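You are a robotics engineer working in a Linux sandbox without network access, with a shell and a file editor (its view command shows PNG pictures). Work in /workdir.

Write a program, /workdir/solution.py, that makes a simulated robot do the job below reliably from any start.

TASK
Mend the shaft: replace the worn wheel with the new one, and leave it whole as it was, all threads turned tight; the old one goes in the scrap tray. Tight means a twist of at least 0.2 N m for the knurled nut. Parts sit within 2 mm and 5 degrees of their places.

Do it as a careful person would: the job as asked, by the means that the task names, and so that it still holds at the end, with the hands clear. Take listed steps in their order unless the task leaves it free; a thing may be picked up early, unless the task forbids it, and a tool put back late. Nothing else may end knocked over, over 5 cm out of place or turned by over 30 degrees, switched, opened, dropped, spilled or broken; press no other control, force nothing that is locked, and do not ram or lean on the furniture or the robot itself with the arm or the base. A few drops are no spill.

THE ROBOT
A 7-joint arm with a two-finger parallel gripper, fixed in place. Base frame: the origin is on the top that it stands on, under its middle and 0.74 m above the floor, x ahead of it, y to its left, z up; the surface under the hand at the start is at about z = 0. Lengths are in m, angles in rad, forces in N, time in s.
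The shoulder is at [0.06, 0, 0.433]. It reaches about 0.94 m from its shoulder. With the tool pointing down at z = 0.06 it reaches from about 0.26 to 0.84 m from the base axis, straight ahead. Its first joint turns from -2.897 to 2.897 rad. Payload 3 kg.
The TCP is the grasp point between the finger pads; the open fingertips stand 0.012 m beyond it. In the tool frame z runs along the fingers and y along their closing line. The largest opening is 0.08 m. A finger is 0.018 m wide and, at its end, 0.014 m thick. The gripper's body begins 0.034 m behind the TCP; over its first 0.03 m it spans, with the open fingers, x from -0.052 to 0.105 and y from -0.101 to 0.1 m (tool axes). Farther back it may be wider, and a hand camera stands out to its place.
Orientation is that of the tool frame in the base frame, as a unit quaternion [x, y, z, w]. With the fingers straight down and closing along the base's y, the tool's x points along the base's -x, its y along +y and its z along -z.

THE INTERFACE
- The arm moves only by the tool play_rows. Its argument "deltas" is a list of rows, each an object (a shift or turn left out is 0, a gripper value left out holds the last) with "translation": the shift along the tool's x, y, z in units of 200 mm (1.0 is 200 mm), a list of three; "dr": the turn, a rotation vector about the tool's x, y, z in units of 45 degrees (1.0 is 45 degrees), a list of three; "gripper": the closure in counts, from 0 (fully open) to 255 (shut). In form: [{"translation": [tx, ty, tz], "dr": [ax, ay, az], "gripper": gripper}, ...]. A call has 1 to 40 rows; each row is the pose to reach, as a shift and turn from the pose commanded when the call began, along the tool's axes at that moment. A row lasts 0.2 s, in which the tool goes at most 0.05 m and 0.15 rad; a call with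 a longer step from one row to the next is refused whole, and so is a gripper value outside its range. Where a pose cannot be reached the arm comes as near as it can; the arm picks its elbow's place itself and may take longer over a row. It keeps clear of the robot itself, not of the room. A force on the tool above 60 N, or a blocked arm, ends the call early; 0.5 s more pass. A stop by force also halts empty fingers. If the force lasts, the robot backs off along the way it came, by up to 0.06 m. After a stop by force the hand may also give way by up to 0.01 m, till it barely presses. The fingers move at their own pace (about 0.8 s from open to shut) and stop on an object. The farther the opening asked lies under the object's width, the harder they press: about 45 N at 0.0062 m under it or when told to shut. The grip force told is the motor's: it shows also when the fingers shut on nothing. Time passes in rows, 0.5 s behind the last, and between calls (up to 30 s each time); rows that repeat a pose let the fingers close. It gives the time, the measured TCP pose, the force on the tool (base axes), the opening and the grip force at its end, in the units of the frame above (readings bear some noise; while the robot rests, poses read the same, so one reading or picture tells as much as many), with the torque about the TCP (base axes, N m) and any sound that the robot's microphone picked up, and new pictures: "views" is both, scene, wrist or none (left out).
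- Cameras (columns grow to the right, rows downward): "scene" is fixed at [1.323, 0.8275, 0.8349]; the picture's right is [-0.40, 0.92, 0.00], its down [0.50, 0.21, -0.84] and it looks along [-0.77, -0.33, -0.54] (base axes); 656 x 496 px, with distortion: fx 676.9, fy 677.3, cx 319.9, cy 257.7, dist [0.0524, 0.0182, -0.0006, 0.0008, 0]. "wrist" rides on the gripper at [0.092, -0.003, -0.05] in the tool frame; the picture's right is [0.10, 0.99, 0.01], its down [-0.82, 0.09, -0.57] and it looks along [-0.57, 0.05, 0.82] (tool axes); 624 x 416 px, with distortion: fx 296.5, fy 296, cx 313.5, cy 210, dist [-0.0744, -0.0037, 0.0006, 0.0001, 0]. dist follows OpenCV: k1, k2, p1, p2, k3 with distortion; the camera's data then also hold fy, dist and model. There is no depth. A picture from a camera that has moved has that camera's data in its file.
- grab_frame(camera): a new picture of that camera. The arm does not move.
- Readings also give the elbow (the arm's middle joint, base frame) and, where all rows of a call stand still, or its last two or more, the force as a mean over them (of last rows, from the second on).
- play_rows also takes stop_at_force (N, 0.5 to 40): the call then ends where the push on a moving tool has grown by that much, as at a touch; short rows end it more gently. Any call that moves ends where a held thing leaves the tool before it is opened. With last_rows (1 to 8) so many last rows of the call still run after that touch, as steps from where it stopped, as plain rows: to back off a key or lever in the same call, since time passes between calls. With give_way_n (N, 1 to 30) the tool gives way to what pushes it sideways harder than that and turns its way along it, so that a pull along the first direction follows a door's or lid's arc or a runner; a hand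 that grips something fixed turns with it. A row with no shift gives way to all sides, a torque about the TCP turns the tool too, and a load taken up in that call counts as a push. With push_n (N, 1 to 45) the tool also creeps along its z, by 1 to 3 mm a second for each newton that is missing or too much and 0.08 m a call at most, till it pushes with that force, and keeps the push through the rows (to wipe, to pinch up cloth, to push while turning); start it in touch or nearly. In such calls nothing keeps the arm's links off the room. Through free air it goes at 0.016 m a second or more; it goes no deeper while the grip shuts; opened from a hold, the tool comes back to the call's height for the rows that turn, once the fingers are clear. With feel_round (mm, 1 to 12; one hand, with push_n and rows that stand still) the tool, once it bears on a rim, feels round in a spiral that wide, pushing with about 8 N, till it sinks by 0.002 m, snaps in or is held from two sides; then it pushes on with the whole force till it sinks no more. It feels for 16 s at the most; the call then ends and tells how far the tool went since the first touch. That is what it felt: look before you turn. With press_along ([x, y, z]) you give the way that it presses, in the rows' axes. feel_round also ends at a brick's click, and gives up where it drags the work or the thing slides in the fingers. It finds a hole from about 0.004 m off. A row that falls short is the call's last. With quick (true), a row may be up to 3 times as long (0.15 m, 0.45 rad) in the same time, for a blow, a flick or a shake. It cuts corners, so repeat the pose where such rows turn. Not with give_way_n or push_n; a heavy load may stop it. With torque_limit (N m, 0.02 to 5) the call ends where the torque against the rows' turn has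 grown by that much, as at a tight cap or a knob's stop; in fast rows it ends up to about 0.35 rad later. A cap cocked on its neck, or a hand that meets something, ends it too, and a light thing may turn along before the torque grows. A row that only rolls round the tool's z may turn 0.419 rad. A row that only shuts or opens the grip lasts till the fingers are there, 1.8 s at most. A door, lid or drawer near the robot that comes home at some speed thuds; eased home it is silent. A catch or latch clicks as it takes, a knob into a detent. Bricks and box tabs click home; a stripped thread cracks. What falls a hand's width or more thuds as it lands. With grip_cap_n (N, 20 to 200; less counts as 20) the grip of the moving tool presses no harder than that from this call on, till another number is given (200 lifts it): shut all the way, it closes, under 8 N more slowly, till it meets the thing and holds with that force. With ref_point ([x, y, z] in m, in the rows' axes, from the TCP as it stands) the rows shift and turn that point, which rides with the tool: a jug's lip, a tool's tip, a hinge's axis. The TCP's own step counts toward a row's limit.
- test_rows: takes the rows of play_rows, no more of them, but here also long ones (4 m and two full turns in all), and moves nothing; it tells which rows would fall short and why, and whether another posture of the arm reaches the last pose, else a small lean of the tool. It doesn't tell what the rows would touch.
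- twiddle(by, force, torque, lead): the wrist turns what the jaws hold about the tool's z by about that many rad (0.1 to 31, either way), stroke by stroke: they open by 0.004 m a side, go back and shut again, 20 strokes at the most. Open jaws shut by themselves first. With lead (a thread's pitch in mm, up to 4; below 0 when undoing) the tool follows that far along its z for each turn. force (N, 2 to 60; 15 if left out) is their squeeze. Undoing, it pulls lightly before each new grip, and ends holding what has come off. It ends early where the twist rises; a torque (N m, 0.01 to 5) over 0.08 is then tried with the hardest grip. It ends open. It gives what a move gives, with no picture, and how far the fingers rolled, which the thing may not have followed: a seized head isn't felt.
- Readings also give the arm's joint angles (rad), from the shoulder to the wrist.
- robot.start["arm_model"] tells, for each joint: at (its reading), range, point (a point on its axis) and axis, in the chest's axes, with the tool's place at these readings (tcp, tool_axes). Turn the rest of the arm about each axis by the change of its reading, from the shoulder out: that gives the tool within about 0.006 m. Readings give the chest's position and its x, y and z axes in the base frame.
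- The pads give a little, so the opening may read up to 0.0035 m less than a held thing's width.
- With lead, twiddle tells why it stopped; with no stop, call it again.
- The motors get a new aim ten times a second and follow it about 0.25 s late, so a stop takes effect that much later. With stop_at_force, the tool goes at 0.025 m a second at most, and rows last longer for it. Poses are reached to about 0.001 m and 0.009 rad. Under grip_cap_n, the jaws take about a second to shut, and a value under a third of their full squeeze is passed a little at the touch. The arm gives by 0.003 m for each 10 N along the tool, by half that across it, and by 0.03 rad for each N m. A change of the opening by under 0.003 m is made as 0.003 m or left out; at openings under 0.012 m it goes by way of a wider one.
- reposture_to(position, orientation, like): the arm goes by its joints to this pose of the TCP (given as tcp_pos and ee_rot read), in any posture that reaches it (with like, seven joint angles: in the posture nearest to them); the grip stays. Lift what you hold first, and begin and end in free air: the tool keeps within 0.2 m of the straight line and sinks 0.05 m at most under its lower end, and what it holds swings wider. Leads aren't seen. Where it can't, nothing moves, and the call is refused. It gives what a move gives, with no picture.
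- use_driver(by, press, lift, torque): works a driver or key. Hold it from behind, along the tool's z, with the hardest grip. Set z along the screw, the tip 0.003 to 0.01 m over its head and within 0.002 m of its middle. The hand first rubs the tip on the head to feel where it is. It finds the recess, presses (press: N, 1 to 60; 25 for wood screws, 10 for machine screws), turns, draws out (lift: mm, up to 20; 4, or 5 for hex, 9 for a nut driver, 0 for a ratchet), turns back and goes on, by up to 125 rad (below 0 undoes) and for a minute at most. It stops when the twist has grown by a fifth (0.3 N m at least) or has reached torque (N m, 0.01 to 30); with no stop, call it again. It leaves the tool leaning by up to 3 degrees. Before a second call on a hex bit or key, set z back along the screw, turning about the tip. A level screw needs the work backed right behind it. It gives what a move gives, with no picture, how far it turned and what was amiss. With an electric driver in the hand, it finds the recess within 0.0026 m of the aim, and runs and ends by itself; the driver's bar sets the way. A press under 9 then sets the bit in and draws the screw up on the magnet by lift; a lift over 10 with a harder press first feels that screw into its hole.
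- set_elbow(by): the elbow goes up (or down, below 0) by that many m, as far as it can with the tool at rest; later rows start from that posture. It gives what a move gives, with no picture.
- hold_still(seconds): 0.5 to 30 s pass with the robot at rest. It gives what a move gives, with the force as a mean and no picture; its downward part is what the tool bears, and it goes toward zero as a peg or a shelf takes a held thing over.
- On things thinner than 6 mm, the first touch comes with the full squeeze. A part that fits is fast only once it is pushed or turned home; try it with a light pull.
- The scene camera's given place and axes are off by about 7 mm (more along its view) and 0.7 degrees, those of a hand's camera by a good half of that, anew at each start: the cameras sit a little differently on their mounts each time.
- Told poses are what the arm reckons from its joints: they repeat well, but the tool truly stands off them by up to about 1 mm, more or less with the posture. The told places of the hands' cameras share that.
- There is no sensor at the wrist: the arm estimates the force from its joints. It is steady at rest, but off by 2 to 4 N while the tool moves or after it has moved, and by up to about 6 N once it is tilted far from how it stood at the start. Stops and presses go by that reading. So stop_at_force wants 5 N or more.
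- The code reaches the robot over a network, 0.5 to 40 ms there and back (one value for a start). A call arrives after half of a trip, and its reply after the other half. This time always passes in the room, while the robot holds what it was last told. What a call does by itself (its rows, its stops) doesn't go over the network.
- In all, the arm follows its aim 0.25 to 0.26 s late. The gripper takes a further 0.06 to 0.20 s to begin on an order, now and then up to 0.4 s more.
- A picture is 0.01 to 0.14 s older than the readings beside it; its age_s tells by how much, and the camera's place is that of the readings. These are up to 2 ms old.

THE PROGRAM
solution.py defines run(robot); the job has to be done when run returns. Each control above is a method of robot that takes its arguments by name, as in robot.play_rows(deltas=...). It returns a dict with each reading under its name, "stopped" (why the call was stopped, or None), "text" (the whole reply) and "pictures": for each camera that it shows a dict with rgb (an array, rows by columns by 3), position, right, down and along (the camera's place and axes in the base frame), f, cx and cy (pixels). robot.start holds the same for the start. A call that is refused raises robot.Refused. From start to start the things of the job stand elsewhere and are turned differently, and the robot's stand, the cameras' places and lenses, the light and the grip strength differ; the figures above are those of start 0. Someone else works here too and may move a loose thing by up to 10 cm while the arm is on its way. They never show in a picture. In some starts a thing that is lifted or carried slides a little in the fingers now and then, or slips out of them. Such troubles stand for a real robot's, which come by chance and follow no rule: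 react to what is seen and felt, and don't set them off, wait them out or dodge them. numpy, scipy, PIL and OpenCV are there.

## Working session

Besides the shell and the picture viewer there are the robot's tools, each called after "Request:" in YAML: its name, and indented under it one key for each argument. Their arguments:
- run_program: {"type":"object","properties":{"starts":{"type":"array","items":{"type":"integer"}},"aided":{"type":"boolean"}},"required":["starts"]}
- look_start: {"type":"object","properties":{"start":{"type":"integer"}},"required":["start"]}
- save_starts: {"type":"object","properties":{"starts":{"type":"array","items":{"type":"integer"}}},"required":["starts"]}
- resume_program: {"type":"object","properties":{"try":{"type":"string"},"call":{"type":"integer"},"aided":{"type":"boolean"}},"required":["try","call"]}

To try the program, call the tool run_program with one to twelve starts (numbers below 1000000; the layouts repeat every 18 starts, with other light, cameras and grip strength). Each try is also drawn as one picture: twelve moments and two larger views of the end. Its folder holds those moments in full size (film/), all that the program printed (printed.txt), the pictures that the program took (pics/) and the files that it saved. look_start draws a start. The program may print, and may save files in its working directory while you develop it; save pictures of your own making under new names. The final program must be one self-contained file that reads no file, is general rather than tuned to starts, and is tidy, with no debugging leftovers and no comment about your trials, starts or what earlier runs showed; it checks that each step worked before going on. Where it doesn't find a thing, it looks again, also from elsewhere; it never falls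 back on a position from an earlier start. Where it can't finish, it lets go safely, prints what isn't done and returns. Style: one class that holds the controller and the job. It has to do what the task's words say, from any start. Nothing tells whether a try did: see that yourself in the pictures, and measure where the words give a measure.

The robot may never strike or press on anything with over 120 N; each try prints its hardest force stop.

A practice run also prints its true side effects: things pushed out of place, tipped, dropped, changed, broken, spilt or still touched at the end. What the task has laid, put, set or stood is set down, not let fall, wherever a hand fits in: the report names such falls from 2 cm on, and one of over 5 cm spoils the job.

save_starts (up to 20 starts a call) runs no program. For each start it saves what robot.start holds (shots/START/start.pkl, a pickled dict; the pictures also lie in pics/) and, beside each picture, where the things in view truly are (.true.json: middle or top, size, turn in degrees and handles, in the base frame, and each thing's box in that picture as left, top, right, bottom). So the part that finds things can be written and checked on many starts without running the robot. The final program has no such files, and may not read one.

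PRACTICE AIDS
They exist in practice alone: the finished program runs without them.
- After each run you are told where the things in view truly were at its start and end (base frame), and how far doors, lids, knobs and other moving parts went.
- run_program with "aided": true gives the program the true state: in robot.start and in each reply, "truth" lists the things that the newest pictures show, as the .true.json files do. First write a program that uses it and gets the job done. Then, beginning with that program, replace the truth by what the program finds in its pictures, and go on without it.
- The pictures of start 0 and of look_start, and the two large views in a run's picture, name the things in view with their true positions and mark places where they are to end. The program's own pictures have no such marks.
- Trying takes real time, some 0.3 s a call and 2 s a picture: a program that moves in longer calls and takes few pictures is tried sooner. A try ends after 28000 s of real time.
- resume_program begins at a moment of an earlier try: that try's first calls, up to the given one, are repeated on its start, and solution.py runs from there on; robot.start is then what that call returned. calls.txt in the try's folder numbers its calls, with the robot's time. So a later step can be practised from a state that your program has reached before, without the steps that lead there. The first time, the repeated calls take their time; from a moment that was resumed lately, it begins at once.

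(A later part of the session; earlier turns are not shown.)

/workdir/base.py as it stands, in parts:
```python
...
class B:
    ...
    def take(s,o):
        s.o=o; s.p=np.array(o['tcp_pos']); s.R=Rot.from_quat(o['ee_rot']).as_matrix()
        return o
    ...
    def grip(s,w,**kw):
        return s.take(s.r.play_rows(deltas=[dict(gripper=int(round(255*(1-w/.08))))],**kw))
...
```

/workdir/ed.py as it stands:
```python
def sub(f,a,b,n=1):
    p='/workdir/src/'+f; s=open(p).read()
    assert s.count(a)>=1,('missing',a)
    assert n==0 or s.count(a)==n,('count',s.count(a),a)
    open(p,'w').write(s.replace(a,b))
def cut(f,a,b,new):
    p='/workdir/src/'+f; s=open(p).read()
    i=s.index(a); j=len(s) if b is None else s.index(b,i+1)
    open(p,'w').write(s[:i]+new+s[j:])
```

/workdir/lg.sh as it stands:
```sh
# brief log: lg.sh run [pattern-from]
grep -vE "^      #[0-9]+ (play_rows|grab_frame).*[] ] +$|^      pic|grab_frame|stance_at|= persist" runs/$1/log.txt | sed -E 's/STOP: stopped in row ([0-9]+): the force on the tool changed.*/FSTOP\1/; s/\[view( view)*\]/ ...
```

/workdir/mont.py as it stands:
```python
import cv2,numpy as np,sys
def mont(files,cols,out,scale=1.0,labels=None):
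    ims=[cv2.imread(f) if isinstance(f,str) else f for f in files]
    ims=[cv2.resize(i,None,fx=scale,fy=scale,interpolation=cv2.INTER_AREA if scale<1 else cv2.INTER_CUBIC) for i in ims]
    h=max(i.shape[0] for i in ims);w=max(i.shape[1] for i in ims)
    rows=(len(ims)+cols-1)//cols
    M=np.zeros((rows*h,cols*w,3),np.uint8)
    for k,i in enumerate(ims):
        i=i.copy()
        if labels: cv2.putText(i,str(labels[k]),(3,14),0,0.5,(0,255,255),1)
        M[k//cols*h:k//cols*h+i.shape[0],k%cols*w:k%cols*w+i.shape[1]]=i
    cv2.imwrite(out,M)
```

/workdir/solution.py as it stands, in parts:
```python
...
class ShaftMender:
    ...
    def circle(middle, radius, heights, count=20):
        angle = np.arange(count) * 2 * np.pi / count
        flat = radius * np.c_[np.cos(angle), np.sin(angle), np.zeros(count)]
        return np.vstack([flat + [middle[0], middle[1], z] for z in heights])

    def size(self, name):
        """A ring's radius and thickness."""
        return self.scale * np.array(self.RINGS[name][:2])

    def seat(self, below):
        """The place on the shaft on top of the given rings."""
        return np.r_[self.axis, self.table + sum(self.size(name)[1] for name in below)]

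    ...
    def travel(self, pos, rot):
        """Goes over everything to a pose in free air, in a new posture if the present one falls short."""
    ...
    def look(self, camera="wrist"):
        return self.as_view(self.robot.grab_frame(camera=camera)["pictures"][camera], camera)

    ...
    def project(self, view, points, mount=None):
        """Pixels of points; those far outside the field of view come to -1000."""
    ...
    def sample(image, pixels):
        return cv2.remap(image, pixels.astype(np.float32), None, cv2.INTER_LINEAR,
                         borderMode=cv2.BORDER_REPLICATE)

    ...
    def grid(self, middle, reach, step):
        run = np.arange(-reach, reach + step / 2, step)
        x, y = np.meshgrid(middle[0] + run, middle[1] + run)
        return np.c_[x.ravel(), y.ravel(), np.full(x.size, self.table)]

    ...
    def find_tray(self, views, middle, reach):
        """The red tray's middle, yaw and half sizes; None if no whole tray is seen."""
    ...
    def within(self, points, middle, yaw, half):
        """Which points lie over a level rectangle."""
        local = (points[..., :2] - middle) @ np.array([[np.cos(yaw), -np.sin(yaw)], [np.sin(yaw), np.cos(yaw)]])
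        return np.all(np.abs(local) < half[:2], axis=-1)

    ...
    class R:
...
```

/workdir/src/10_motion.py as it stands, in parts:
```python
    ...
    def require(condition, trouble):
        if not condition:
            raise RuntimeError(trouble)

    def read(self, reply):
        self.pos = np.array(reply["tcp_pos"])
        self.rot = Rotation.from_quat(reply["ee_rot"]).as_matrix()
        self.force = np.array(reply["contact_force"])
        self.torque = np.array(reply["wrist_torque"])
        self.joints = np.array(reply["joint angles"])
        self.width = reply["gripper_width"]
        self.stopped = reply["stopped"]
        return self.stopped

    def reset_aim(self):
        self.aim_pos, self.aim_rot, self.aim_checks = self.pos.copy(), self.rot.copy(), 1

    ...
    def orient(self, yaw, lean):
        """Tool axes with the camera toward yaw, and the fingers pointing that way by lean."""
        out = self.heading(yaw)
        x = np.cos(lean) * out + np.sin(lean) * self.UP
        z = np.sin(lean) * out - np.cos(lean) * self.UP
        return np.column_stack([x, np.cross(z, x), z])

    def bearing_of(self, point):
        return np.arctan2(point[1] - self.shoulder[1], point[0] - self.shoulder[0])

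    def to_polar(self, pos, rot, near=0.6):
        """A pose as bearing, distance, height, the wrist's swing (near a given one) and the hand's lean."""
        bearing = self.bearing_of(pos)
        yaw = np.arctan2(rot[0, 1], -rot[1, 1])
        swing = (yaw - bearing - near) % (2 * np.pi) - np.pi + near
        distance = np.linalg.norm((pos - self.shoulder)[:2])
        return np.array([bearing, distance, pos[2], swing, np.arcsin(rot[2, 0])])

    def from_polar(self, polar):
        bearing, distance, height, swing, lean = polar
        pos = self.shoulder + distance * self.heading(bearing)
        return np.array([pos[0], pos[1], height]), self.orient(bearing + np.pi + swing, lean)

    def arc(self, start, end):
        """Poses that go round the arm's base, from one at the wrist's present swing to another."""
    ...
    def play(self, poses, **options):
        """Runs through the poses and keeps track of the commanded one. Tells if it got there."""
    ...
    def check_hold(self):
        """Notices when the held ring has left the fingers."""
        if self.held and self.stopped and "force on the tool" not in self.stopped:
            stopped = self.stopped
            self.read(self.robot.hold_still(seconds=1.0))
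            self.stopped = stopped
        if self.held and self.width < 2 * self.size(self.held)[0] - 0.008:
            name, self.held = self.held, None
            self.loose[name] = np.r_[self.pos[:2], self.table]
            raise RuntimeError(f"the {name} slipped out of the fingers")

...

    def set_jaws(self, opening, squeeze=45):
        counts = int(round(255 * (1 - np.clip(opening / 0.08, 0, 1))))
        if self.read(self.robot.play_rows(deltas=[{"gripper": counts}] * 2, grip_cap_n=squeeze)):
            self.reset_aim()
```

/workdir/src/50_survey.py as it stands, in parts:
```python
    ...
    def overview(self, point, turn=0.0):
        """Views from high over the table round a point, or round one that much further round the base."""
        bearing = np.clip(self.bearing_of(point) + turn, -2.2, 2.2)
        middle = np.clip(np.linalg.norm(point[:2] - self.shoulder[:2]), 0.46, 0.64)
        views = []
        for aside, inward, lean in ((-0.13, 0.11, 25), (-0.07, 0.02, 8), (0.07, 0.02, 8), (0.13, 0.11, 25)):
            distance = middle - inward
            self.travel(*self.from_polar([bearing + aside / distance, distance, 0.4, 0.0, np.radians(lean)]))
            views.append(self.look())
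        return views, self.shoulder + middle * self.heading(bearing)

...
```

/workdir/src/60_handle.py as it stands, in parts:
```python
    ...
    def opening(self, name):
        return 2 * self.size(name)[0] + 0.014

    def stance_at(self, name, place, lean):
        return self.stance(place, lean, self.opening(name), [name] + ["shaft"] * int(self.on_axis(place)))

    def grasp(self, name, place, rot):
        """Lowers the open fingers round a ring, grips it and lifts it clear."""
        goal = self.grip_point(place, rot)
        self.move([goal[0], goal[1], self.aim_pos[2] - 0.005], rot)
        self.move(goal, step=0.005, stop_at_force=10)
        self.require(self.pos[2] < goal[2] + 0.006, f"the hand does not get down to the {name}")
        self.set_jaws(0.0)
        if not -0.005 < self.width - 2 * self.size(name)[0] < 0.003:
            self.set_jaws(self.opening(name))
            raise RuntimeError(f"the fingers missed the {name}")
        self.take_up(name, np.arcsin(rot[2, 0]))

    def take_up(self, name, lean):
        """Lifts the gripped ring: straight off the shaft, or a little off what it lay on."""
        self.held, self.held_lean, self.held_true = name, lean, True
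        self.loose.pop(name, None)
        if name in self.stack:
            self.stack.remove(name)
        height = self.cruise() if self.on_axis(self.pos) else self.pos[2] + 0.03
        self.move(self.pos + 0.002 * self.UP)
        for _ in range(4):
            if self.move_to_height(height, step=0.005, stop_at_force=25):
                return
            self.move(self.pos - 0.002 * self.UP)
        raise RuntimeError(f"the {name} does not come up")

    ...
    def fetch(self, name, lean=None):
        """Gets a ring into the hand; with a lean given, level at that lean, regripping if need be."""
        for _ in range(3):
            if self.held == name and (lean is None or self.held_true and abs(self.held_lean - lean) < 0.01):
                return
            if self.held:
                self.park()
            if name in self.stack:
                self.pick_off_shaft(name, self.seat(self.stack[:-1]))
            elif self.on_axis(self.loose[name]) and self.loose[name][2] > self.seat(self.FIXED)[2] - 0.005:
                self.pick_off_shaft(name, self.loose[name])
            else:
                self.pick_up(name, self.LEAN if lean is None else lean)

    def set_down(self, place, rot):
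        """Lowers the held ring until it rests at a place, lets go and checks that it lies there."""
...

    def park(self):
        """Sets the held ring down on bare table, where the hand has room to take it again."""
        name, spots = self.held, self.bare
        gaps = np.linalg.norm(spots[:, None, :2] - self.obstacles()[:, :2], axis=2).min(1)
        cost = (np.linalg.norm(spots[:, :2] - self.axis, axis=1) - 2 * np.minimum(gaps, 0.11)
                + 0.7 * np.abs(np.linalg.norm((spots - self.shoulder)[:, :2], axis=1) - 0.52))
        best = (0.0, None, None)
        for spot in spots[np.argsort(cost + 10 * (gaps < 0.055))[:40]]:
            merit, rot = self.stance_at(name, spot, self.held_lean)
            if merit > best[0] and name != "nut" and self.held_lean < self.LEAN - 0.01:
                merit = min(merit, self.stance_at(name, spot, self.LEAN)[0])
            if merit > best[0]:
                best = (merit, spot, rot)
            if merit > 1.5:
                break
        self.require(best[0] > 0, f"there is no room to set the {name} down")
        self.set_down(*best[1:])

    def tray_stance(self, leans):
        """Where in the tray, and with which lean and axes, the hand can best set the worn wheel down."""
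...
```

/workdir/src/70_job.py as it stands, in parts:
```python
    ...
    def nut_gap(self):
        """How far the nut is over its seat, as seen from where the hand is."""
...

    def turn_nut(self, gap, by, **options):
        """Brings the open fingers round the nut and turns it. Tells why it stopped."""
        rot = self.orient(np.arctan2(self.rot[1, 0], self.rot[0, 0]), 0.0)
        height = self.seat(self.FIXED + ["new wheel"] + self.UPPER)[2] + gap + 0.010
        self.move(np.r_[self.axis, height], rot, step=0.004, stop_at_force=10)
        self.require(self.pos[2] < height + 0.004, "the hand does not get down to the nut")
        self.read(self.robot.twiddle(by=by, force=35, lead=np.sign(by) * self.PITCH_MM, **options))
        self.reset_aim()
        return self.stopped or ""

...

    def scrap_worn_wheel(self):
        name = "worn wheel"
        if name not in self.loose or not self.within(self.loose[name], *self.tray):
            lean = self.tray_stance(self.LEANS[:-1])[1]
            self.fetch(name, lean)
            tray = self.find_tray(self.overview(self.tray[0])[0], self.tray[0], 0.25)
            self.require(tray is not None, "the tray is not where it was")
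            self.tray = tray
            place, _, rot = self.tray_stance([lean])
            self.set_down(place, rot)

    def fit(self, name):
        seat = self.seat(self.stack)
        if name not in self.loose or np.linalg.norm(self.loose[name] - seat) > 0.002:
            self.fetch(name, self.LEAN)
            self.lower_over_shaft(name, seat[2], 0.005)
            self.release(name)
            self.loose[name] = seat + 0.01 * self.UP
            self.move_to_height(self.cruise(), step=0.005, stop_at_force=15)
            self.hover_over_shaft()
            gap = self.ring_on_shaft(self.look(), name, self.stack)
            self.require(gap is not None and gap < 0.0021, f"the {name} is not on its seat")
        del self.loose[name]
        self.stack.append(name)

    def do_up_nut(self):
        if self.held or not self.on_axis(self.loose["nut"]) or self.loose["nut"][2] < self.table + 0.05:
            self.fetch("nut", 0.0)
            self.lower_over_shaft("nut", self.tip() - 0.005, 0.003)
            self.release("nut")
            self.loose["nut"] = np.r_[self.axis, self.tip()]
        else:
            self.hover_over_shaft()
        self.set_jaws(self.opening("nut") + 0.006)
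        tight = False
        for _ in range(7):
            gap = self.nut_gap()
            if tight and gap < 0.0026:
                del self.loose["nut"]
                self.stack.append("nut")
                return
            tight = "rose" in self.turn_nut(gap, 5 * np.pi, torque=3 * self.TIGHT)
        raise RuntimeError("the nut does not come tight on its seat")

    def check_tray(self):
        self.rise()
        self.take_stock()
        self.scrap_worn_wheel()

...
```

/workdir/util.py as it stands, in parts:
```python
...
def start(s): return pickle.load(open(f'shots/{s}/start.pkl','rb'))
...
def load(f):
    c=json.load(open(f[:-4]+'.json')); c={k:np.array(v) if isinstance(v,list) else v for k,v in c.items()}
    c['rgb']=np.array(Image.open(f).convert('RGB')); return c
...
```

```bash
cd /workdir && sh lg.sh 013_start4 170 | grep -vE "spot_ring|fit_ring|^>> (set_down|park|grasp|pick_off)" | sed -E 's/ j \[[^]]*\]//' | sed -n '8,150p'
```

```text
 TRUTH worn wheel [0.214, 0.456] [0.052, 0.07] 0
 TRUTH scrap tray [0.442, 0.468] [-0.008, 0.021] 0
 TRUTH leaflet [-0.019, 0.618] [-0.008, 0.242] 0
 = find_leaflet [V] -> arr(784, 3) 0.5s 
 = fit_shaft [V] -> 0.5542 1.5s 
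 SHAFT [0.2141 0.4564] table -0.0071 scale 0.985 [ 0.002 -0.0021 0.0023 0.0059 0.0031 -0.0027]
 = fit_plate [V] -> 0.7330 0.3s 
 = find_tray [V [0.2141 0.4564] 0.5000] -> [[0.4378 0.4649] 0.5880 [0.0648 0.0853]] 0.8s 
>> persist [undo_nut]
 = ring_on_shaft [view nut ] -> 0.0025 0.1s 0.67 
 #37 twiddle 0 {'by': -9.42477796076938} t 84.1 [0.2144, 0.4564, 0.1201] F [1.0, -0.1, -1.5] w 0.0542 0.1 ['fingers rolled: -9.4
 TRUTH knurled nut [0.214, 0.456] [0.111, 0.125] 0
 = ring_on_shaft [view nut ] -> 0.0053 0.1s 0.63 
 #41 twiddle 0 {'by': -9.42477796076938} t 133.6 [0.2144, 0.4563, 0.1244] F [1.0, 0.3, -0.2] w 0.0542 0.0 ['fingers rolled: -9.4
 TRUTH knurled nut [0.214, 0.456] [0.113, 0.128] 0
 = ring_on_shaft [view nut ] -> 0.0077 0.1s 0.68 
 #45 twiddle 0 {'by': -9.42477796076938} t 184.6 [0.2142, 0.4562, 0.1267] F [0.3, -1.1, -0.1] w 0.0542 0.1 ['fingers rolled: -9.4
 TRUTH knurled nut [0.214, 0.456] [0.116, 0.13] 0
 = ring_on_shaft [view nut ] -> 0.0105 0.1s 0.71 
 #49 twiddle 0 {'by': -9.42477796076938} t 204.6 [0.2146, 0.4567, 0.1324] F [0.5, 1.7, -2.1] w 0.035 27.8 STOP: it has come off i
 #56 p 11 f7 t 218.9 [0.1246, 0.5464, 0.0039] F [0.2, 0.9, 0.0] w 0.0348 46.1 FSTOP9
 TRUTH knurled nut [0.125, 0.546] [-0.008, 0.006] 0
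>> persist [lay_aside collar]
 #71 p 11 f7 t 247.3 [0.3058, 0.3245, 0.0088] F [-0.4, 0.1, 0.2] w 0.0284 46.8 FSTOP8
 TRUTH end collar [0.305, 0.326] [-0.008, 0.003] 0
>> persist [lay_aside bearing]
 #86 p 11 f7 t 275.8 [0.2065, 0.6084, 0.0089] F [0.9, 0.4, 0.9] w 0.0389 47.1 FSTOP8
 TRUTH ball bearing [0.203, 0.607] [-0.008, 0.003] 0
>> persist [lay_aside spacer]
 #101 p 11 f7 t 301.9 [0.0838, 0.3486, 0.0093] F [-0.3, 2.4, 0.2] w 0.0311 47.4 FSTOP7
 TRUTH brass spacer [0.084, 0.347] [-0.008, 0.005] 0
>> persist [scrap_worn_wheel]
 = tray_stance [[0. 0.2618 0.5236]] -> [[ 0.4378 0.4649 -0.0031] 0.0000 R] 0.1s 
 #116 p 11 f7 t 330.4 [0.1858, 0.3055, 0.0091] F [0.8, -0.7, 0.5] w 0.0503 46.7 FSTOP7
 TRUTH worn wheel [0.184, 0.306] [-0.008, 0.009] 0
>> pick_up [worn wheel 0.0000]
 #132 p 11 f7 t 352.4 [0.1861, 0.3055, 0.0089] F [0.0, 0.2, 1.1] w 0.0503 47.1 FSTOP7
 TRUTH worn wheel [0.183, 0.306] [-0.008, 0.009] 0
>> pick_up [worn wheel 0.0000]
 TRUTH worn wheel [0.458, 0.286] [0.37, 0.41] 20
 TRUTH worn wheel [0.479, 0.404] [0.363, 0.419] 37
 TRUTH worn wheel [0.37, 0.493] [0.364, 0.42] 37
 TRUTH worn wheel [0.258, 0.448] [0.37, 0.41] 20
 = find_tray [V [0.4378 0.4649] 0.2500] -> [[0.4418 0.4669] 0.5880 [0.0609 0.0859]] 0.3s 
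 = tray_stance [[0.0000]] -> [[ 0.4418 0.4669 -0.0031] 0.0000 R] 0.1s 
 #159 p 8 f8 t 386.2 [0.4425, 0.4675, 0.0286] F [0.5, 1.2, -0.3] w 0.0503 47.0 FSTOP8
 #160 p 15 f7 t 387.3 [0.4422, 0.467, 0.0286] F [0.7, 0.3, 0.3] w 0.0503 46.6 FSTOP3
 #161 p 15 f7 t 388.3 [0.4423, 0.4674, 0.0286] F [0.2, 0.2, 0.3] w 0.0503 47.0 FSTOP3
 XX set_down something is in the way of the worn wheel
>> take_stock []
 TRUTH worn wheel [0.293, 0.291] [0.37, 0.41] 19
 TRUTH worn wheel [0.274, 0.413] [0.363, 0.418] 36
 TRUTH scrap tray [0.442, 0.469] [-0.008, 0.021] 0
 TRUTH worn wheel [0.14, 0.458] [0.363, 0.418] 37
 TRUTH worn wheel [0.052, 0.372] [0.37, 0.41] 19
 = find_tray [V [0.2141 0.4564 0.433 ] 0.5500] -> [[0.4374 0.4648] 0.5779 [0.0662 0.0858]] 1.1s 
 = tray_stance [[0. 0.2618 0.5236]] -> [[ 0.4374 0.4648 -0.0031] 0.0000 R] 0.1s 
 #178 p 11 f7 t 413.0 [0.1866, 0.306, 0.0098] F [-1.4, 1.0, 0.9] w 0.0503 47.4 FSTOP6
 TRUTH worn wheel [0.184, 0.306] [-0.008, 0.009] 0
>> pick_up [worn wheel 0.0000]
 #194 p 11 f7 t 435.1 [0.1869, 0.3063, 0.0097] F [-0.2, 0.3, -0.3] w 0.0503 46.9 FSTOP7
>> pick_up [worn wheel 0.0000]
 #210 p 11 f7 t 457.1 [0.1873, 0.3061, 0.0095] F [-1.1, 0.3, 2.4] w 0.0503 47.4 FSTOP7
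 TRUTH worn wheel [0.185, 0.307] [-0.008, 0.009] 0
>> pick_up [worn wheel 0.0000]
 TRUTH worn wheel [0.455, 0.284] [0.371, 0.417] 25
 TRUTH worn wheel [0.476, 0.402] [0.38, 0.407] 8
 TRUTH worn wheel [0.368, 0.49] [0.38, 0.407] 8
 TRUTH worn wheel [0.257, 0.446] [0.371, 0.417] 25
 = find_tray [V [0.4374 0.4648] 0.2500] -> [[0.4418 0.4671] 0.5880 [0.0609 0.0859]] 0.3s 
 = tray_stance [[0.0000]] -> [[ 0.4418 0.4671 -0.0031] 0.0000 R] 0.1s 
 #238 p 11 f7 t 495.4 [0.4418, 0.4665, 0.0111] F [0.2, 0.4, 1.2] w 0.0491 47.2 FSTOP7
 TRUTH worn wheel [0.442, 0.467] [-0.004, 0.013] 0
 TRUTH scrap tray [0.443, 0.469] [-0.008, 0.021] 0
>> persist [fit new wheel]
>> pick_up [new wheel 0.7854]
>> lower_over_shaft [new wheel 0.0534 0.0050]
 TRUTH new wheel [0.214, 0.456] [0.139, 0.157] 0
 = ring_in_hand [] -> [[-0.0007 -0.002 -0.0173] 0.0248 0.7380 0.6582] 0.1s ring at [0.214 0.4568 0.1394]
 #255 p 31 f10 t 525.1 [0.215, 0.4591, 0.07] F [0.7, 0.7, 0.1] w 0.052 47.4 FSTOP31
 TRUTH brass spacer-low [0.214, 0.457] [0.039, 0.052] 0
 TRUTH new wheel [0.214, 0.457] [0.052, 0.07] 0
 = ring_on_shaft [view new wheel ] -> -0.0001 0.1s 0.64 
>> persist [fit spacer]
>> pick_up [spacer 0.7854]
>> lower_over_shaft [spacer 0.0704 0.0050]
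 TRUTH brass spacer [0.214, 0.456] [0.139, 0.152] 0
 = ring_in_hand [] -> [[-0.0006 -0.001 -0.019 ] 0.0198 0.7853 0.6082] 0.1s ring at [0.2142 0.4568 0.1377]
 #274 p 25 f10 t 555.3 [0.2153, 0.4582, 0.0871] F [-1.3, 3.9, 0.5] w 0.0313 46.8 FSTOP25
 TRUTH new wheel [0.214, 0.456] [0.052, 0.07] 0
 TRUTH brass spacer [0.214, 0.456] [0.07, 0.083] 0
 = ring_on_shaft [view spacer ] -> -0.0012 0.0s 0.56 
>> persist [fit bearing]
>> pick_up [bearing 0.7854]
>> lower_over_shaft [bearing 0.0837 0.0050]
 TRUTH ball bearing [0.214, 0.455] [0.139, 0.151] 0
 = ring_in_hand [] -> [[-0.0008 -0.0019 -0.0186] -0.0169 0.6889 0.7627] 0.1s ring at [0.2143 0.4556 0.138 ]
 #293 p 21 f10 t 585.1 [0.2156, 0.4592, 0.1006] F [-1.1, 1.5, -0.1] w 0.0388 47.4 FSTOP21
 TRUTH ball bearing [0.215, 0.456] [0.083, 0.094] 0
 = ring_on_shaft [view bearing ] -> -0.0001 0.1s 0.52 
>> persist [fit collar]
>> pick_up [collar 0.7854]
>> lower_over_shaft [collar 0.0950 0.0050]
 TRUTH end collar [0.214, 0.455] [0.138, 0.15] 0
 = ring_in_hand [] -> [[-0.001 -0.0019 -0.019 ] 0.0039 0.8186 0.6284] 0.1s ring at [0.2142 0.4561 0.1371]
 #312 p 17 f10 t 617.2 [0.2153, 0.4588, 0.1122] F [-0.1, -0.2, 1.4] w 0.0275 46.8 FSTOP17
 TRUTH end collar [0.214, 0.456] [0.094, 0.106] 0
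 = ring_on_shaft [view collar ] -> -0.0006 0.0s 0.53 
>> persist [do_up_nut]
>> pick_up [nut 0.0000]
>> lower_over_shaft [nut 0.1189 0.0030]
 TRUTH knurled nut [0.214, 0.457] [0.139, 0.153] 0
 = ring_in_hand [] -> [[ 0.0009 0.0032 -0.0158] 0.0040 0.8663 0.8561] 0.1s ring at [0.2146 0.4592 0.1382]
 #331 p 9 f10 t 645.6 [0.2135, 0.4536, 0.138] F [0.5, -1.4, 0.8] w 0.034 44.3 FSTOP7
 TRUTH knurled nut [0.214, 0.454] [0.128, 0.145] 4
 = ring_in_hand [] -> [[ 0.0006 0.0024 -0.0153] 0.0673 0.7980 0.8941] 0.1s ring at [0.214 0.4563 0.1296]
 #335 p 6 f10 t 649.2 [0.2142, 0.4555, 0.1315] F [1.3, 0.9, 0.5] w 0.034 44.3 FSTOP6
 TRUTH knurled nut [0.214, 0.456] [0.116, 0.13] 0
 = ring_on_shaft [view nut ] -> 0.0105 0.0s 0.72 
 #340 twiddle 0 {'by': 15.707963267948966} t 718.2 [0.2142, 0.4562, 0.1226] F [-0.1, 0.5, -0.5] w 0.0522 0.1 ['fingers rolled: 15.
 TRUTH knurled nut [0.214, 0.456] [0.112, 0.126] 0
 = ring_on_shaft [view nut ] -> 0.0063 0.0s 0.63 
 #343 twiddle 0 {'by': 15.707963267948966} t 784.2 [0.2142, 0.456, 0.1186] F [0.2, 0.3, -0.4] w 0.0522 0.0 ['fingers rolled: 15.70
 TRUTH knurled nut [0.214, 0.456] [0.108, 0.122] 0
 = ring_on_shaft [view nut ] -> 0.0028 0.0s 0.58 
 #346 twiddle 0 {'by': 15.707963267948966} t 845.1 [0.2156, 0.4532, 0.1198] F [1.1, 1.1, 0.4] w 0.0524 0.1 ['fingers rolled: 15.01']
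 TRUTH knurled nut [0.214, 0.456] [0.106, 0.121] 0
 = ring_on_shaft [view nut ] -> 0.0010 0.0s 0.62 
 #349 twiddle 0 {'by': 15.707963267948966} t 917.8 [0.2141, 0.4572, 0.1217] F [0.5, 1.1, -1.0] w 0.0542 0.1 ['fingers rolled: 15.
 = ring_on_shaft [view nut ] -> 0.0005 0.0s 0.62 
 #352 twiddle 0 {'by': 15.707963267948966} t 978.5 [0.2141, 0.4576, 0.1211] F [1.4, -0.5, -0.9] w 0.0542 0.0 ['fingers rolled: 12
 = ring_on_shaft [view nut ] -> 0.0007 0.0s 0.60 
 #355 twiddle 0 {'by': 15.707963267948966} t 1039.0 [0.2138, 0.4572, 0.12] F [-0.7, -0.2, 0.2] w 0.0542 0.2 ['fingers rolled: 12.
 = ring_on_shaft [view nut ] -> 0.0007 0.1s 0.60 
 #358 twiddle 0 {'by': 15.707963267948966} t 1099.3 [0.2121, 0.4591, 0.1216] F [-0.3, -0.4, -0.6] w 0.0541 0.2 ['fingers rolled: 
>> take_stock []
 = ring_on_shaft [view nut ] -> 0.0002 0.1s 0.75 
 = find_tray [V [0.2141 0.4564 0.433 ] 0.5500] -> [[0.4387 0.4651] 0.5880 [0.0645 0.085 ]] 1.1s 
 = ring_on_shaft [view nut ] -> 0.0004 0.1s 0.75 
 #381 twiddle 0 {'by': 15.707963267948966} t 1191.9 [0.2156, 0.4559, 0.1212] F [0.1, 0.0, -0.7] w 0.0546 0.0 ['fingers rolled: 15.01
 = ring_on_shaft [view nut ] -> 0.0009 0.1s 0.59 
 #384 twiddle 0 {'by': 15.707963267948966} t 1252.2 [0.2142, 0.4573, 0.1235] F [1.5, 1.0, -0.9] w 0.0544 0.0 ['fingers rolled: 12.56
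 = ring_on_shaft [view nut ] -> 0.0006 0.1s 0.58 
```

```bash
cd /workdir && grep -B4 -A3 "slipped" runs/013_start1/log.txt | grep -v "^--" | cut -c1-260 | sed -E 's/ j \[[^]]*\]//' | head -30; grep -A25 "XX.*worn wheel slipped" runs/013_start1/log.txt | tail -1 >/dev/null; sh lg.sh 013_start1 190 | tail -42 | head -24;  tail -12 runs/013_start4/log.txt >/dev/null; grep "rose" runs/013_start4/log.txt | cut -c1-300; python -c "
from util import *
print(np.array(start(0)['arm_model']['range']).T)"
```

```text
>> set_down [[ 0.5717  0.0782 -0.002 ] arr(3, 3)]
      #57 play_rows 38  t 261.2 [0.5716, 0.0787, 0.1752] F [-0.8, -0.8, -1.8] w 0.036 35.8  
      #58 play_rows 5  t 262.4 [0.5715, 0.0777, 0.0821] F [0.6, -1.3, 1.1] w 0.0259 0.2 STOP: stopped in row 4: the held thing left the tool; the commanded pose is now the measured one ['heard: thud']
      #59 hold_still 0  t 263.9 [0.5712, 0.0778, 0.0819] F [0.5, -2.1, 0.6] w 0.0 27.9  
  XX set_down the nut slipped out of the fingers
  XX park the nut slipped out of the fingers
      #60 play_rows 7  t 265.8 [0.5717, 0.0774, 0.1748] F [-0.5, -1.0, -1.4] w 0.0 28.4  
>> take_stock []
      #61 play_rows 2 {'grip_cap_n': 45} t 267.5 [0.5719, 0.0776, 0.1751] F [-0.6, -1.5, -1.4] w 0.0797 0.1  
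 = spot_ring [V collar [ 0.6112 0.1606 -0.002 ] 0.0090 0.0030] -> [[ 0.6112 0.1606 -0.002 ] 0.6702] 0.0s 
 = spot_ring [V bearing [ 0.4519 0.0582 -0.002 ] 0.0090 0.0030] -> [[ 0.4519 0.0582 -0.002 ] 0.5887] 0.0s 
 = spot_ring [V spacer [ 0.572 -0.0591 -0.002 ] 0.0090 0.0030] -> [[ 0.572 -0.0591 -0.002 ] 0.6312] 0.0s 
 = spot_ring [V worn wheel [ 0.396 0.2011 -0.002 ] 0.0090 0.0030] -> [[ 0.387 0.1921 -0.002 ] 0.0000] 0.0s 
 = spot_ring [V worn wheel [0.4817 0.2282 0.433 ] 0.5100 0.0030] -> [[0.7427 0.4112 0.002 ] 0.2067] 0.9s 
 = spot_ring [V worn wheel [ 0.396 0.2011 -0.002 ] 0.0090 0.0030] -> [[ 0.387 0.1921 -0.002 ] 0.0000] 0.1s 
 = spot_ring [V worn wheel [0.2792 0.4264 0.433 ] 0.5100 0.0030] -> [[ 0.5762 0.7744 -0.002 ] 0.2261] 1.0s 
 = spot_ring [V worn wheel [ 0.396 0.2011 -0.002 ] 0.0090 0.0030] -> [[ 0.387 0.1921 -0.002 ] 0.0000] 0.1s 
 = spot_ring [V worn wheel [ 0.5369 -0.0497 0.433 ] 0.5100 0.0030] -> [[0.4499 0.1993 0.006 ] 0.2523] 0.8s 
 = spot_ring [V worn wheel [ 0.396 0.2011 -0.002 ] 0.0090 0.0030] -> [[ 0.387 0.1921 -0.002 ] 0.0000] 0.0s 
 = spot_ring [V worn wheel [ 0.3928 -0.3452 0.433 ] 0.5100 0.0030] -> [[ 0.6898 -0.6872 -0.002 ] 0.1215] 0.9s 
>> take_stock []
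 = find_tray [V [0.4817 0.2282 0.433 ] 0.5500] -> [[0.6694 0.3562] 0.1729 [0.0951 0.0556]] 1.0s 
 = spot_ring [V new wheel [ 0.7287 0.2592 -0.002 ] 0.0090 0.0030] -> [[ 0.7287 0.2562 -0.002 ] 0.6861] 0.1s 
 = spot_ring [V nut [ 0.5772 0.0748 -0.002 ] 0.0090 0.0030] -> [[ 0.5772 0.0748 -0.002 ] 0.8202] 0.0s 
 = spot_ring [V collar [ 0.6112 0.1606 -0.002 ] 0.0090 0.0030] -> [[ 0.6112 0.1576 -0.002 ] 0.6626] 0.0s 
 = spot_ring [V bearing [ 0.4519 0.0582 -0.002 ] 0.0090 0.0030] -> [[ 0.4519 0.0582 -0.002 ] 0.6078] 0.0s 
 = spot_ring [V spacer [ 0.572 -0.0591 -0.002 ] 0.0090 0.0030] -> [[ 0.572 -0.0591 -0.002 ] 0.6418] 0.0s 
 = spot_ring [V worn wheel [ 0.396 0.2011 -0.002 ] 0.0090 0.0030] -> [[ 0.387 0.1921 -0.002 ] 0.0000] 0.0s 
 = spot_ring [V worn wheel [0.4817 0.2282 0.433 ] 0.5100 0.0030] -> [[0.7427 0.4112 0.002 ] 0.2018] 0.9s 
 = spot_ring [V worn wheel [ 0.396 0.2011 -0.002 ] 0.0090 0.0030] -> [[ 0.387 0.1921 -0.002 ] 0.0000] 0.1s 
 = spot_ring [V worn wheel [0.2792 0.4264 0.433 ] 0.5100 0.0030] -> [[ 0.5762 0.7714 -0.002 ] 0.2331] 1.0s 
 = spot_ring [V worn wheel [ 0.396 0.2011 -0.002 ] 0.0090 0.0030] -> [[ 0.387 0.1921 -0.002 ] 0.0000] 0.1s 
 = spot_ring [V worn wheel [ 0.5369 -0.0497 0.433 ] 0.5100 0.0030] -> [[0.4499 0.2023 0.006 ] 0.2580] 0.8s 
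      #422 twiddle 0 {'by': 15.707963267948966} t 1662.2 [0.2144, 0.4564, 0.1163] F [0.3, 1.1, 1.0] w 0.0536 0.1 j [ 1.29  0.48 -0.04  2.42  0.06  0.24  0.13] STOP: the twist at the wrist rose to the torque asked for ['fingers rolled: 2.862']
[[-2.8623 -1.7279 -2.8623  0.1047 -2.8623 -0.576  -3.6477]
 [ 2.8623  1.7279  2.8623  3.0369  2.8623  3.1241  2.0769]]
```

View /workdir/runs/013_start1/film.png

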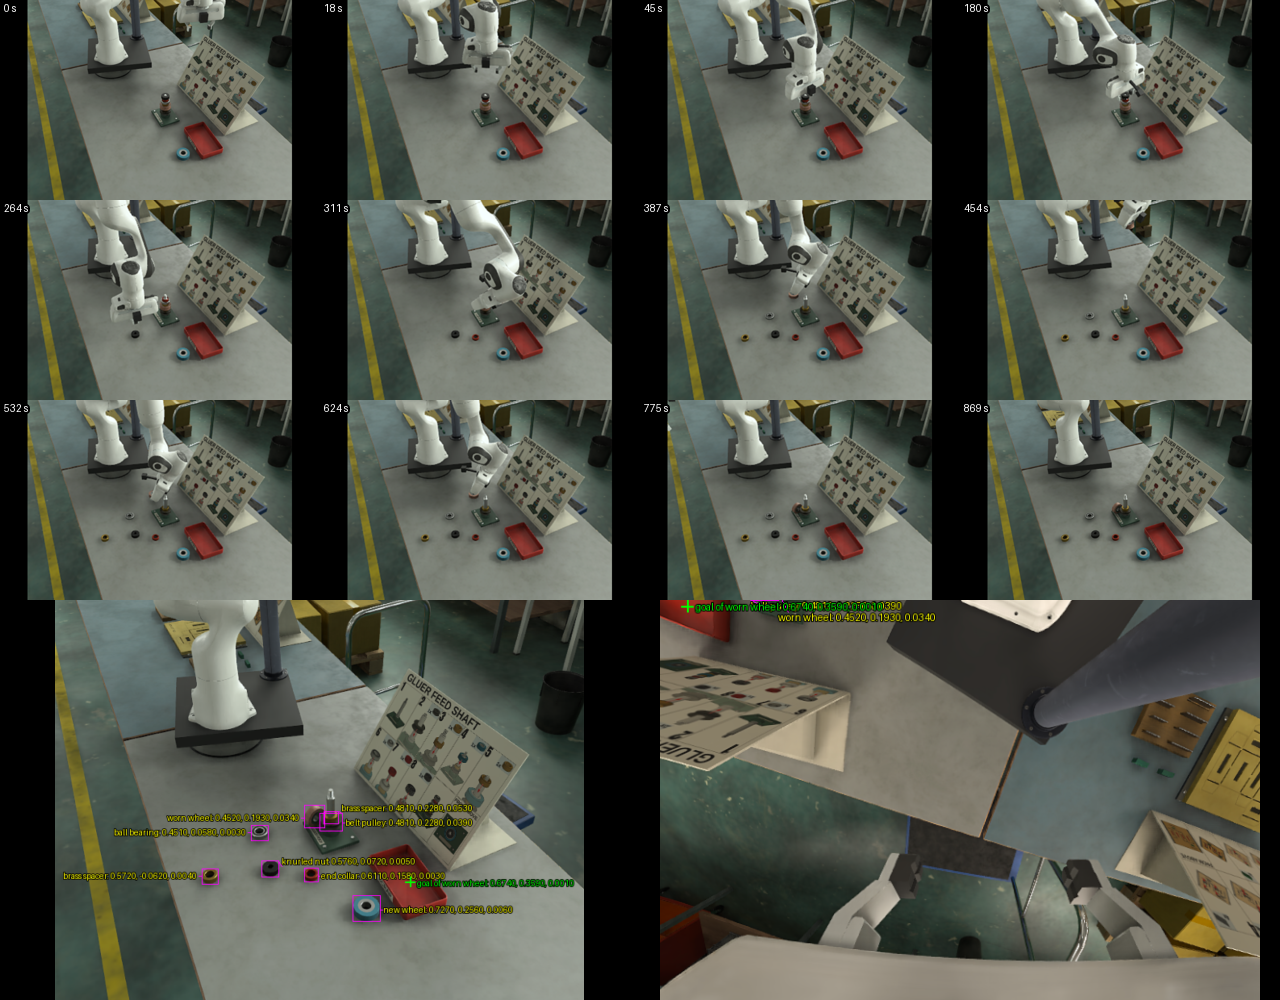

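```bash
cd /workdir && cat base.py > solution.py && cat >> solution.py <<'E'
def run(robot):
    b=B(robot)
    def sh(tag):
        o=b.o; yaw=np.arctan2(b.R[1,0],b.R[0,0])
        print(tag,'t',o['clock'],'z %.4f yaw %.4f'%(b.p[2],yaw),'T',o['wrist_torque'],'w',o['gripper_width'],o['grip_force'],(o['stopped'] or '')[:70],[l for l in o['text'].split('\n') if 'heard' in l or 'rolled' in l or 'strokes' in l] or '')
    def nut():
        o=robot.grab_frame(camera='wrist'); print('   nut',[(x['yaw'],x['foot_top_z']) for x in o['truth'] if x['name']=='knurled nut'])
    def rows(r,**kw): b.take(robot.play_rows(deltas=r,**kw))
    rows([{}],grip_cap_n=200)
    b.take(robot.twiddle(by=15.7,force=35,lead=1.75,torque=.25)); sh('tw'); nut()
    for lim in (.3,.45,.6,.9):
        rows([{'gripper':255}]*3); sh('grip')
        rows([{'dr':[0,0,.02*k/(np.pi/4)]} for k in range(1,21)],torque_limit=lim); sh('turn %.2f'%lim)
        b.take(robot.hold_still(seconds=1)); sh('  hold')
        rows([{'gripper':90}]*3); sh('  open'); nut()
E
```

```text
(no output)
```

Request:
resume_program:
  try: "013_start4"
  call: 345
  aided: true

```text
start 4: the program ran to its end; ended at 845 s after 23 calls; force stops 0; side effects: the hand isn't clear of gs collar; picture: runs/014_start4/film.png
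truly, at the start (base frame, m): belt pulley middle [0.214, 0.456, 0.032], turned 41.0 degrees; brass spacer middle [0.214, 0.456, 0.046], turned 41.0 degrees; new wheel middle [0.356, 0.589, 0.0], turned -62.0 degrees; brass spacer middle [0.214, 0.456, 0.076], turned 41.0 degrees; ball bearing middle [0.214, 0.456, 0.089], turned 41.0 degrees; end collar middle [0.214, 0.456, 0.1], turned 41.0 degrees; knurled nut middle [0.214, 0.456, 0.116], turned 134.0 degrees; worn wheel middle [0.214, 0.456, 0.061], turned 41.0 degrees; scrap tray top [0.442, 0.468, -0.004], turned -56.0 degrees; leaflet middle [-0.019, 0.618, 0.117], turned 53.0 degrees
truly, at the end (base frame, m): belt pulley middle [0.214, 0.456, 0.032], turned 41.0 degrees; brass spacer middle [0.214, 0.457, 0.046], turned 41.0 degrees; new wheel middle [0.214, 0.456, 0.061], turned -144.0 degrees; brass spacer middle [0.214, 0.456, 0.076], turned 35.0 degrees; ball bearing middle [0.215, 0.456, 0.089], turned 39.0 degrees; end collar middle [0.214, 0.456, 0.1], turned 26.0 degrees; knurled nut middle [0.214, 0.456, 0.114], turned -8.0 degrees; worn wheel middle [0.442, 0.467, 0.004], turned -84.0 degrees; scrap tray top [0.443, 0.469, -0.004], turned -56.0 degrees; scrap tray middle [0.443, 0.469, 0.006], turned -56.0 degrees; leaflet middle [-0.019, 0.618, 0.117], turned 53.0 degrees
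tw t 823.1 z 0.1183 yaw -1.3995 T [0.05, 0.09, -0.08] w 0.0522 0.0 the twist at the wrist rose to the torque asked for ['fingers rolled: 5.637', 'strokes: 5']
   nut [(-8.0, [0.106, 0.121])]
grip t 824.5 z 0.1182 yaw -1.3995 T [0.06, 0.11, -0.08] w 0.0342 47.5  
turn 0.30 t 825.4 z 0.1182 yaw -1.4023 T [0.09, 0.11, -0.05] w 0.0342 47.3 stopped in row 2: the torque grew by the amount asked; the commanded p 
  hold t 826.9 z 0.1182 yaw -1.4023 T [0.08, 0.11, -0.07] w 0.0342 47.2  
  open t 828.2 z 0.1182 yaw -1.4023 T [0.08, 0.1, -0.07] w 0.052 0.1  
   nut [(-8.0, [0.106, 0.121])]
grip t 829.5 z 0.1182 yaw -1.4023 T [0.07, 0.1, -0.06] w 0.0342 46.9  
turn 0.45 t 830.5 z 0.1182 yaw -1.4051 T [-0.02, 0.11, 0.0] w 0.0342 47.1 stopped in row 3: the torque grew by the amount asked; the commanded p 
  hold t 832.0 z 0.1182 yaw -1.4051 T [-0.04, 0.11, -0.04] w 0.0342 47.2  
  open t 833.6 z 0.1182 yaw -1.4051 T [-0.02, 0.1, -0.01] w 0.052 0.2  
   nut [(-8.0, [0.106, 0.121])]
grip t 835.1 z 0.1182 yaw -1.4051 T [-0.02, 0.1, -0.01] w 0.0342 47.1  
turn 0.60 t 836.1 z 0.1182 yaw -1.4094 T [0.06, 0.04, 0.1] w 0.0342 47.0 stopped in row 3: the torque grew by the amount asked; the commanded p 
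  hold t 837.6 z 0.1182 yaw -1.4094 T [0.04, 0.05, 0.05] w 0.0342 47.3  
  open t 839.1 z 0.1181 yaw -1.4094 T [0.06, 0.06, 0.04] w 0.052 0.1  
   nut [(-8.0, [0.106, 0.121])]
grip t 840.5 z 0.1181 yaw -1.4094 T [0.06, 0.05, 0.05] w 0.0342 47.0  
turn 0.90 t 841.6 z 0.1181 yaw -1.4094 T [0.05, 0.16, 0.05] w 0.0342 46.8 stopped in row 4: the torque grew by the amount asked; the commanded p 
  hold t 843.1 z 0.1181 yaw -1.4094 T [0.05, 0.17, 0.02] w 0.0342 46.3  
  open t 844.6 z 0.1180 yaw -1.4151 T [0.04, 0.14, -0.04] w 0.052 0.1  
   nut [(-8.0, [0.106, 0.121])]
```

```bash
cd /workdir && grep -ho "heard[^']*" runs/013*/log.txt | sort | uniq -c; cat base.py > solution.py && cat >> solution.py <<'E'
def run(robot):
    b=B(robot)
    def heard(): return [l for l in b.o['text'].split('\n') if 'heard' in l or 'rolled' in l]
    def nut():
        o=robot.grab_frame(camera='wrist'); return [x['yaw'] for x in o['truth'] if x['name']=='knurled nut']
    def rows(r,**kw): b.take(robot.play_rows(deltas=r,**kw))
    def yaw(): return np.arctan2(b.R[1,0],b.R[0,0])
    def steps(d,n):
        y=yaw(); out=[]
        for k in range(n):
            rows([{'dr':[0,0,d/(np.pi/4)]}]*2); out.append('%.0f:%.2f%s'%(1e3*(yaw()-y),b.o['wrist_torque'][2],heard() or ''))
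        print('  steps',d,' '.join(out))
    def undo():
        rows([{'gripper':255}]*3); y=yaw(); out=[]
        for lim in (.15,.2,.3,.4,.55,.7,.9,1.2):
            rows([{'dr':[0,0,-.003*k/(np.pi/4)]} for k in range(1,31)],torque_limit=lim); out.append('%.2f:%.0f'%(lim,1e3*(yaw()-y)))
            if not b.o['stopped']: break
        print('  undo',out)
        rows([{'dr':[0,0,-.1*k/(np.pi/4)]} for k in range(1,6)]); rows([{'gripper':90}]*3); print('  nut',nut())
    rows([{}],grip_cap_n=200)
    for tq in (.1,.25,.4):
        b.take(robot.twiddle(by=15.7,force=35,lead=1.75,torque=tq)); print('tw',tq,b.o['stopped'],heard(),nut()); undo()
    b.take(robot.twiddle(by=15.7,force=35,lead=1.75,torque=.25))
    rows([{'gripper':255}]*3); steps(.01,3); rows([{'gripper':90}]*3); print(b.o['wrist_torque'],nut()); undo()
    b.take(robot.twiddle(by=15.7,force=35,lead=1.75,torque=.25))
    rows([{'gripper':255}]*3); steps(.01,16); rows([{'gripper':90}]*3); print(b.o['wrist_torque'],nut())
    rows([{'gripper':255}]*3); steps(-.01,10);  print(nut())
E
```

```text
      2 heard: thud
```

Request:
resume_program:
  try: "013_start4"
  call: 345
  aided: true

```text
start 4: the program ran to its end; ended at 982 s after 74 calls; force stops 0; side effects: gs nut is still touched; picture: runs/015_start4/film.png
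truly, at the start (base frame, m): belt pulley middle [0.214, 0.456, 0.032], turned 41.0 degrees; brass spacer middle [0.214, 0.456, 0.046], turned 41.0 degrees; new wheel middle [0.356, 0.589, 0.0], turned -62.0 degrees; brass spacer middle [0.214, 0.456, 0.076], turned 41.0 degrees; ball bearing middle [0.214, 0.456, 0.089], turned 41.0 degrees; end collar middle [0.214, 0.456, 0.1], turned 41.0 degrees; knurled nut middle [0.214, 0.456, 0.116], turned 134.0 degrees; worn wheel middle [0.214, 0.456, 0.061], turned 41.0 degrees; scrap tray top [0.442, 0.468, -0.004], turned -56.0 degrees; leaflet middle [-0.019, 0.618, 0.117], turned 53.0 degrees
truly, at the end (base frame, m): belt pulley middle [0.214, 0.456, 0.032], turned 41.0 degrees; brass spacer middle [0.214, 0.457, 0.046], turned 41.0 degrees; new wheel middle [0.214, 0.456, 0.061], turned -144.0 degrees; brass spacer middle [0.214, 0.456, 0.076], turned 35.0 degrees; ball bearing middle [0.215, 0.456, 0.089], turned 39.0 degrees; end collar middle [0.214, 0.456, 0.1], turned 26.0 degrees; knurled nut middle [0.214, 0.456, 0.114], turned -8.0 degrees; worn wheel middle [0.442, 0.467, 0.004], turned -84.0 degrees; scrap tray top [0.443, 0.469, -0.004], turned -56.0 degrees; scrap tray middle [0.443, 0.469, 0.006], turned -56.0 degrees; leaflet middle [-0.019, 0.618, 0.117], turned 53.0 degrees
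tw 0.1 the twist at the wrist rose to the torque asked for ['fingers rolled: 4.747'] [10.0]
  undo ['0.15:26', '0.20:-6169']
  nut [45.0]
tw 0.25 the twist at the wrist rose to the torque asked for ['fingers rolled: 0.977'] [-8.0]
  undo ['0.15:2', '0.20:4', '0.30:83']
  nut [26.0]
tw 0.4 the twist at the wrist rose to the torque asked for ['fingers rolled: 0.908'] [-8.0]
  undo ['0.15:21', '0.20:23', '0.30:102']
  nut [25.0]
  steps 0.01 -4:0.27 -10:0.42 -12:0.65
[0.07, -0.07, 0.1] [-8.0]
  undo ['0.15:3', '0.20:5', '0.30:39', '0.40:117']
  nut [28.0]
  steps 0.01 -2:0.25 -6:0.51 -11:0.67 -13:0.75 -23:0.92 -32:0.89 -44:0.80 -53:0.93 -64:0.91 -73:0.98 -83:0.87 -98:0.71 -110:0.83 -117:0.79 -131:0.72 -141:0.70
[-0.07, -0.05, 0.07] [-8.0]
  steps -0.01 7:-0.10 21:0.00 28:-0.03 41:-0.02 48:-0.05 59:0.05 71:0.11 82:0.17 90:0.20 101:0.11
[-8.0]
```

```bash
cd /workdir
python - <<'E'
from ed import *
cut('10_motion.py','    def set_jaws',None,'''    def set_jaws(self, opening):
        counts = int(round(255 * (1 - np.clip(opening / 0.08, 0, 1))))
        if self.read(self.robot.play_rows(deltas=[{"gripper": counts}] * 2, grip_cap_n=200)):
            self.reset_aim()
''')
cut('10_motion.py','        if self.held and self.stopped and','            name, self.held','''        if self.held and ("left the tool" in self.stopped or self.width < 2 * self.size(self.held)[0] - 0.008):
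''')
sub('10_motion.py','self.stopped = reply["stopped"]','self.stopped = reply["stopped"] or ""')
sub('70_job.py','return self.stopped or ""','return self.stopped')
sub('50_survey.py','-2.2, 2.2','-1.9, 1.5')
cut('70_job.py','        tight = False','    def check_tray','''        for _ in range(8):
            gap = self.nut_gap()
            if gap < 0.002 and self.tighten_nut(gap):
                del self.loose["nut"]
                self.stack.append("nut")
                return
            self.turn_nut(gap, 5 * np.pi, torque=1.5 * self.TIGHT)
        raise RuntimeError("the nut does not come tight on its seat")

''')
cut('70_job.py','    def turn_nut','        rot = self.orient','''    def reach_round_nut(self, gap):
''')
sub('70_job.py','''        self.read(self.robot.twiddle(''','''
    def tighten_nut(self, gap):
        """Turns the seated nut slowly with the hardest grip. Tells if it stood well over the twist asked."""
        for twist in self.TIGHT * np.array([3.0, 2.0]):
            self.reach_round_nut(gap)
            self.set_jaws(0.0)
            self.require(self.grips("nut"), "the fingers missed the nut")
            self.play([(self.aim_pos, self.aim_rot @ Rotation.from_euler("z", angle).as_matrix())
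                       for angle in np.linspace(0.01, 0.4, 40)], torque_limit=twist)
            tight = "torque grew" in self.stopped
            self.set_jaws(self.opening("nut") + 0.006)
            if tight:
                return True
        return False

    def turn_nut(self, gap, by, **options):
        """Turns the nut, which is that far over its seat, along its thread. Tells why it stopped."""
        self.reach_round_nut(gap)
        self.read(self.robot.twiddle(''')
sub('70_job.py','''        rot = self.orient(np.arctan2(self.rot[1, 0], self.rot[0, 0]), 0.0)
        height = self.seat(self.FIXED + ["new wheel"] + self.UPPER)[2] + gap + 0.010
''','''        """Brings the open fingers round the nut, with the wrist in the middle of its range."""
        rot = self.orient(self.bearing_of(self.axis) + np.pi + 0.5, 0.0)
        height = self.seat(self.FIXED + ["new wheel"] + self.UPPER)[2] + gap + 0.010
        self.play(self.arc((self.aim_pos, self.aim_rot), (np.r_[self.axis, self.aim_pos[2]], rot)))
''')
cut('70_job.py','    def scrap_worn_wheel','    def fit(','''    def look_at_tray(self):
        """Measures the tray anew from near by. Tells if it was seen."""
        rot = self.orient(self.bearing_of(self.tray[0]) + np.pi, np.radians(20))
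        polar = self.to_polar(np.r_[self.tray[0], self.table + 0.24], rot)
        polar[1] = np.clip(polar[1] + 0.04, 0.33, 0.68)
        self.travel(*self.from_polar(polar))
        tray = self.find_tray([self.look()], self.tray[0], 0.25)
        self.tray = tray or self.tray
        return tray is not None

    def scrapped(self):
        return "worn wheel" in self.loose and self.within(self.loose["worn wheel"], *self.tray)

    def scrap_worn_wheel(self):
        self.require(self.tray is not None, "the scrap tray is not found")
        if not self.scrapped():
            lean = self.tray_stance(self.LEANS[:-1])[1]
            self.fetch("worn wheel", lean)
            self.look_at_tray()
            place, _, rot = self.tray_stance([lean])
            self.set_down(place, rot)
            self.require(self.look_at_tray() and self.scrapped(), "the worn wheel is not seen in the tray")

''')
sub('60_handle.py','''        if not -0.005 < self.width - 2 * self.size(name)[0] < 0.003:''','''        if not self.grips(name):''')
sub('60_handle.py','''    def stance_at(''','''    def grips(self, name):
        return -0.005 < self.width - 2 * self.size(name)[0] < 0.003

    def stance_at(''')
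cut('60_handle.py','        for _ in range(3):\n            if self.held == name','            if name in self.stack:\n                self.pick_off','''        for regrips in range(4):
            if self.held == name and (lean is None or self.held_true and abs(self.held_lean - lean) < 0.01):
                return
            self.require(regrips < 3, f"the {name} cannot be gripped as it has to be")
            if self.held:
                self.park(lean)
''')
sub('60_handle.py','''    def park(self):
        """Sets the held ring down on bare table, where the hand has room to take it again."""
''','''    def park(self, lean=None):
        """Sets the held ring down on bare table, where the hand has room to take it again with that lean."""
''')
sub('60_handle.py','''            if merit > best[0] and name != "nut" and self.held_lean < self.LEAN - 0.01:
                merit = min(merit, self.stance_at(name, spot, self.LEAN)[0])''','''            if merit > best[0] and lean is not None:
                merit = min(merit, self.stance_at(name, spot, lean)[0])''')
E
sh build.sh; cat > t_stand2.py <<'E'
from util import *
from solution import ShaftMender
S=pickle.load(open('v/store.pkl','rb')); ims=[]
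for s in (2,3,5,8,9,12):
    m,V,_=S[s]
    for v in (V[1],V[4]):
        P=m.grid([.12,-.05],.2,.001); P[:,2]=.10
        im=np.uint8(np.clip(m.sample(v['rgb'],m.project(v,P.reshape(401,401,3)))[:,:,::-1]*1.4,0,255)).copy()
        f=lambda x,y:(int((x+.08)*1e3),int((y+.25)*1e3))
        cv2.rectangle(im,f(-.2,-.14),f(.165,.21),(0,255,0),1); cv2.circle(im,f(.06,0),65,(0,255,0),1)
        ims.append(im)
mont(ims,4,'v/a.png')
E
python t_stand2.py
```

```text
(no output)
```

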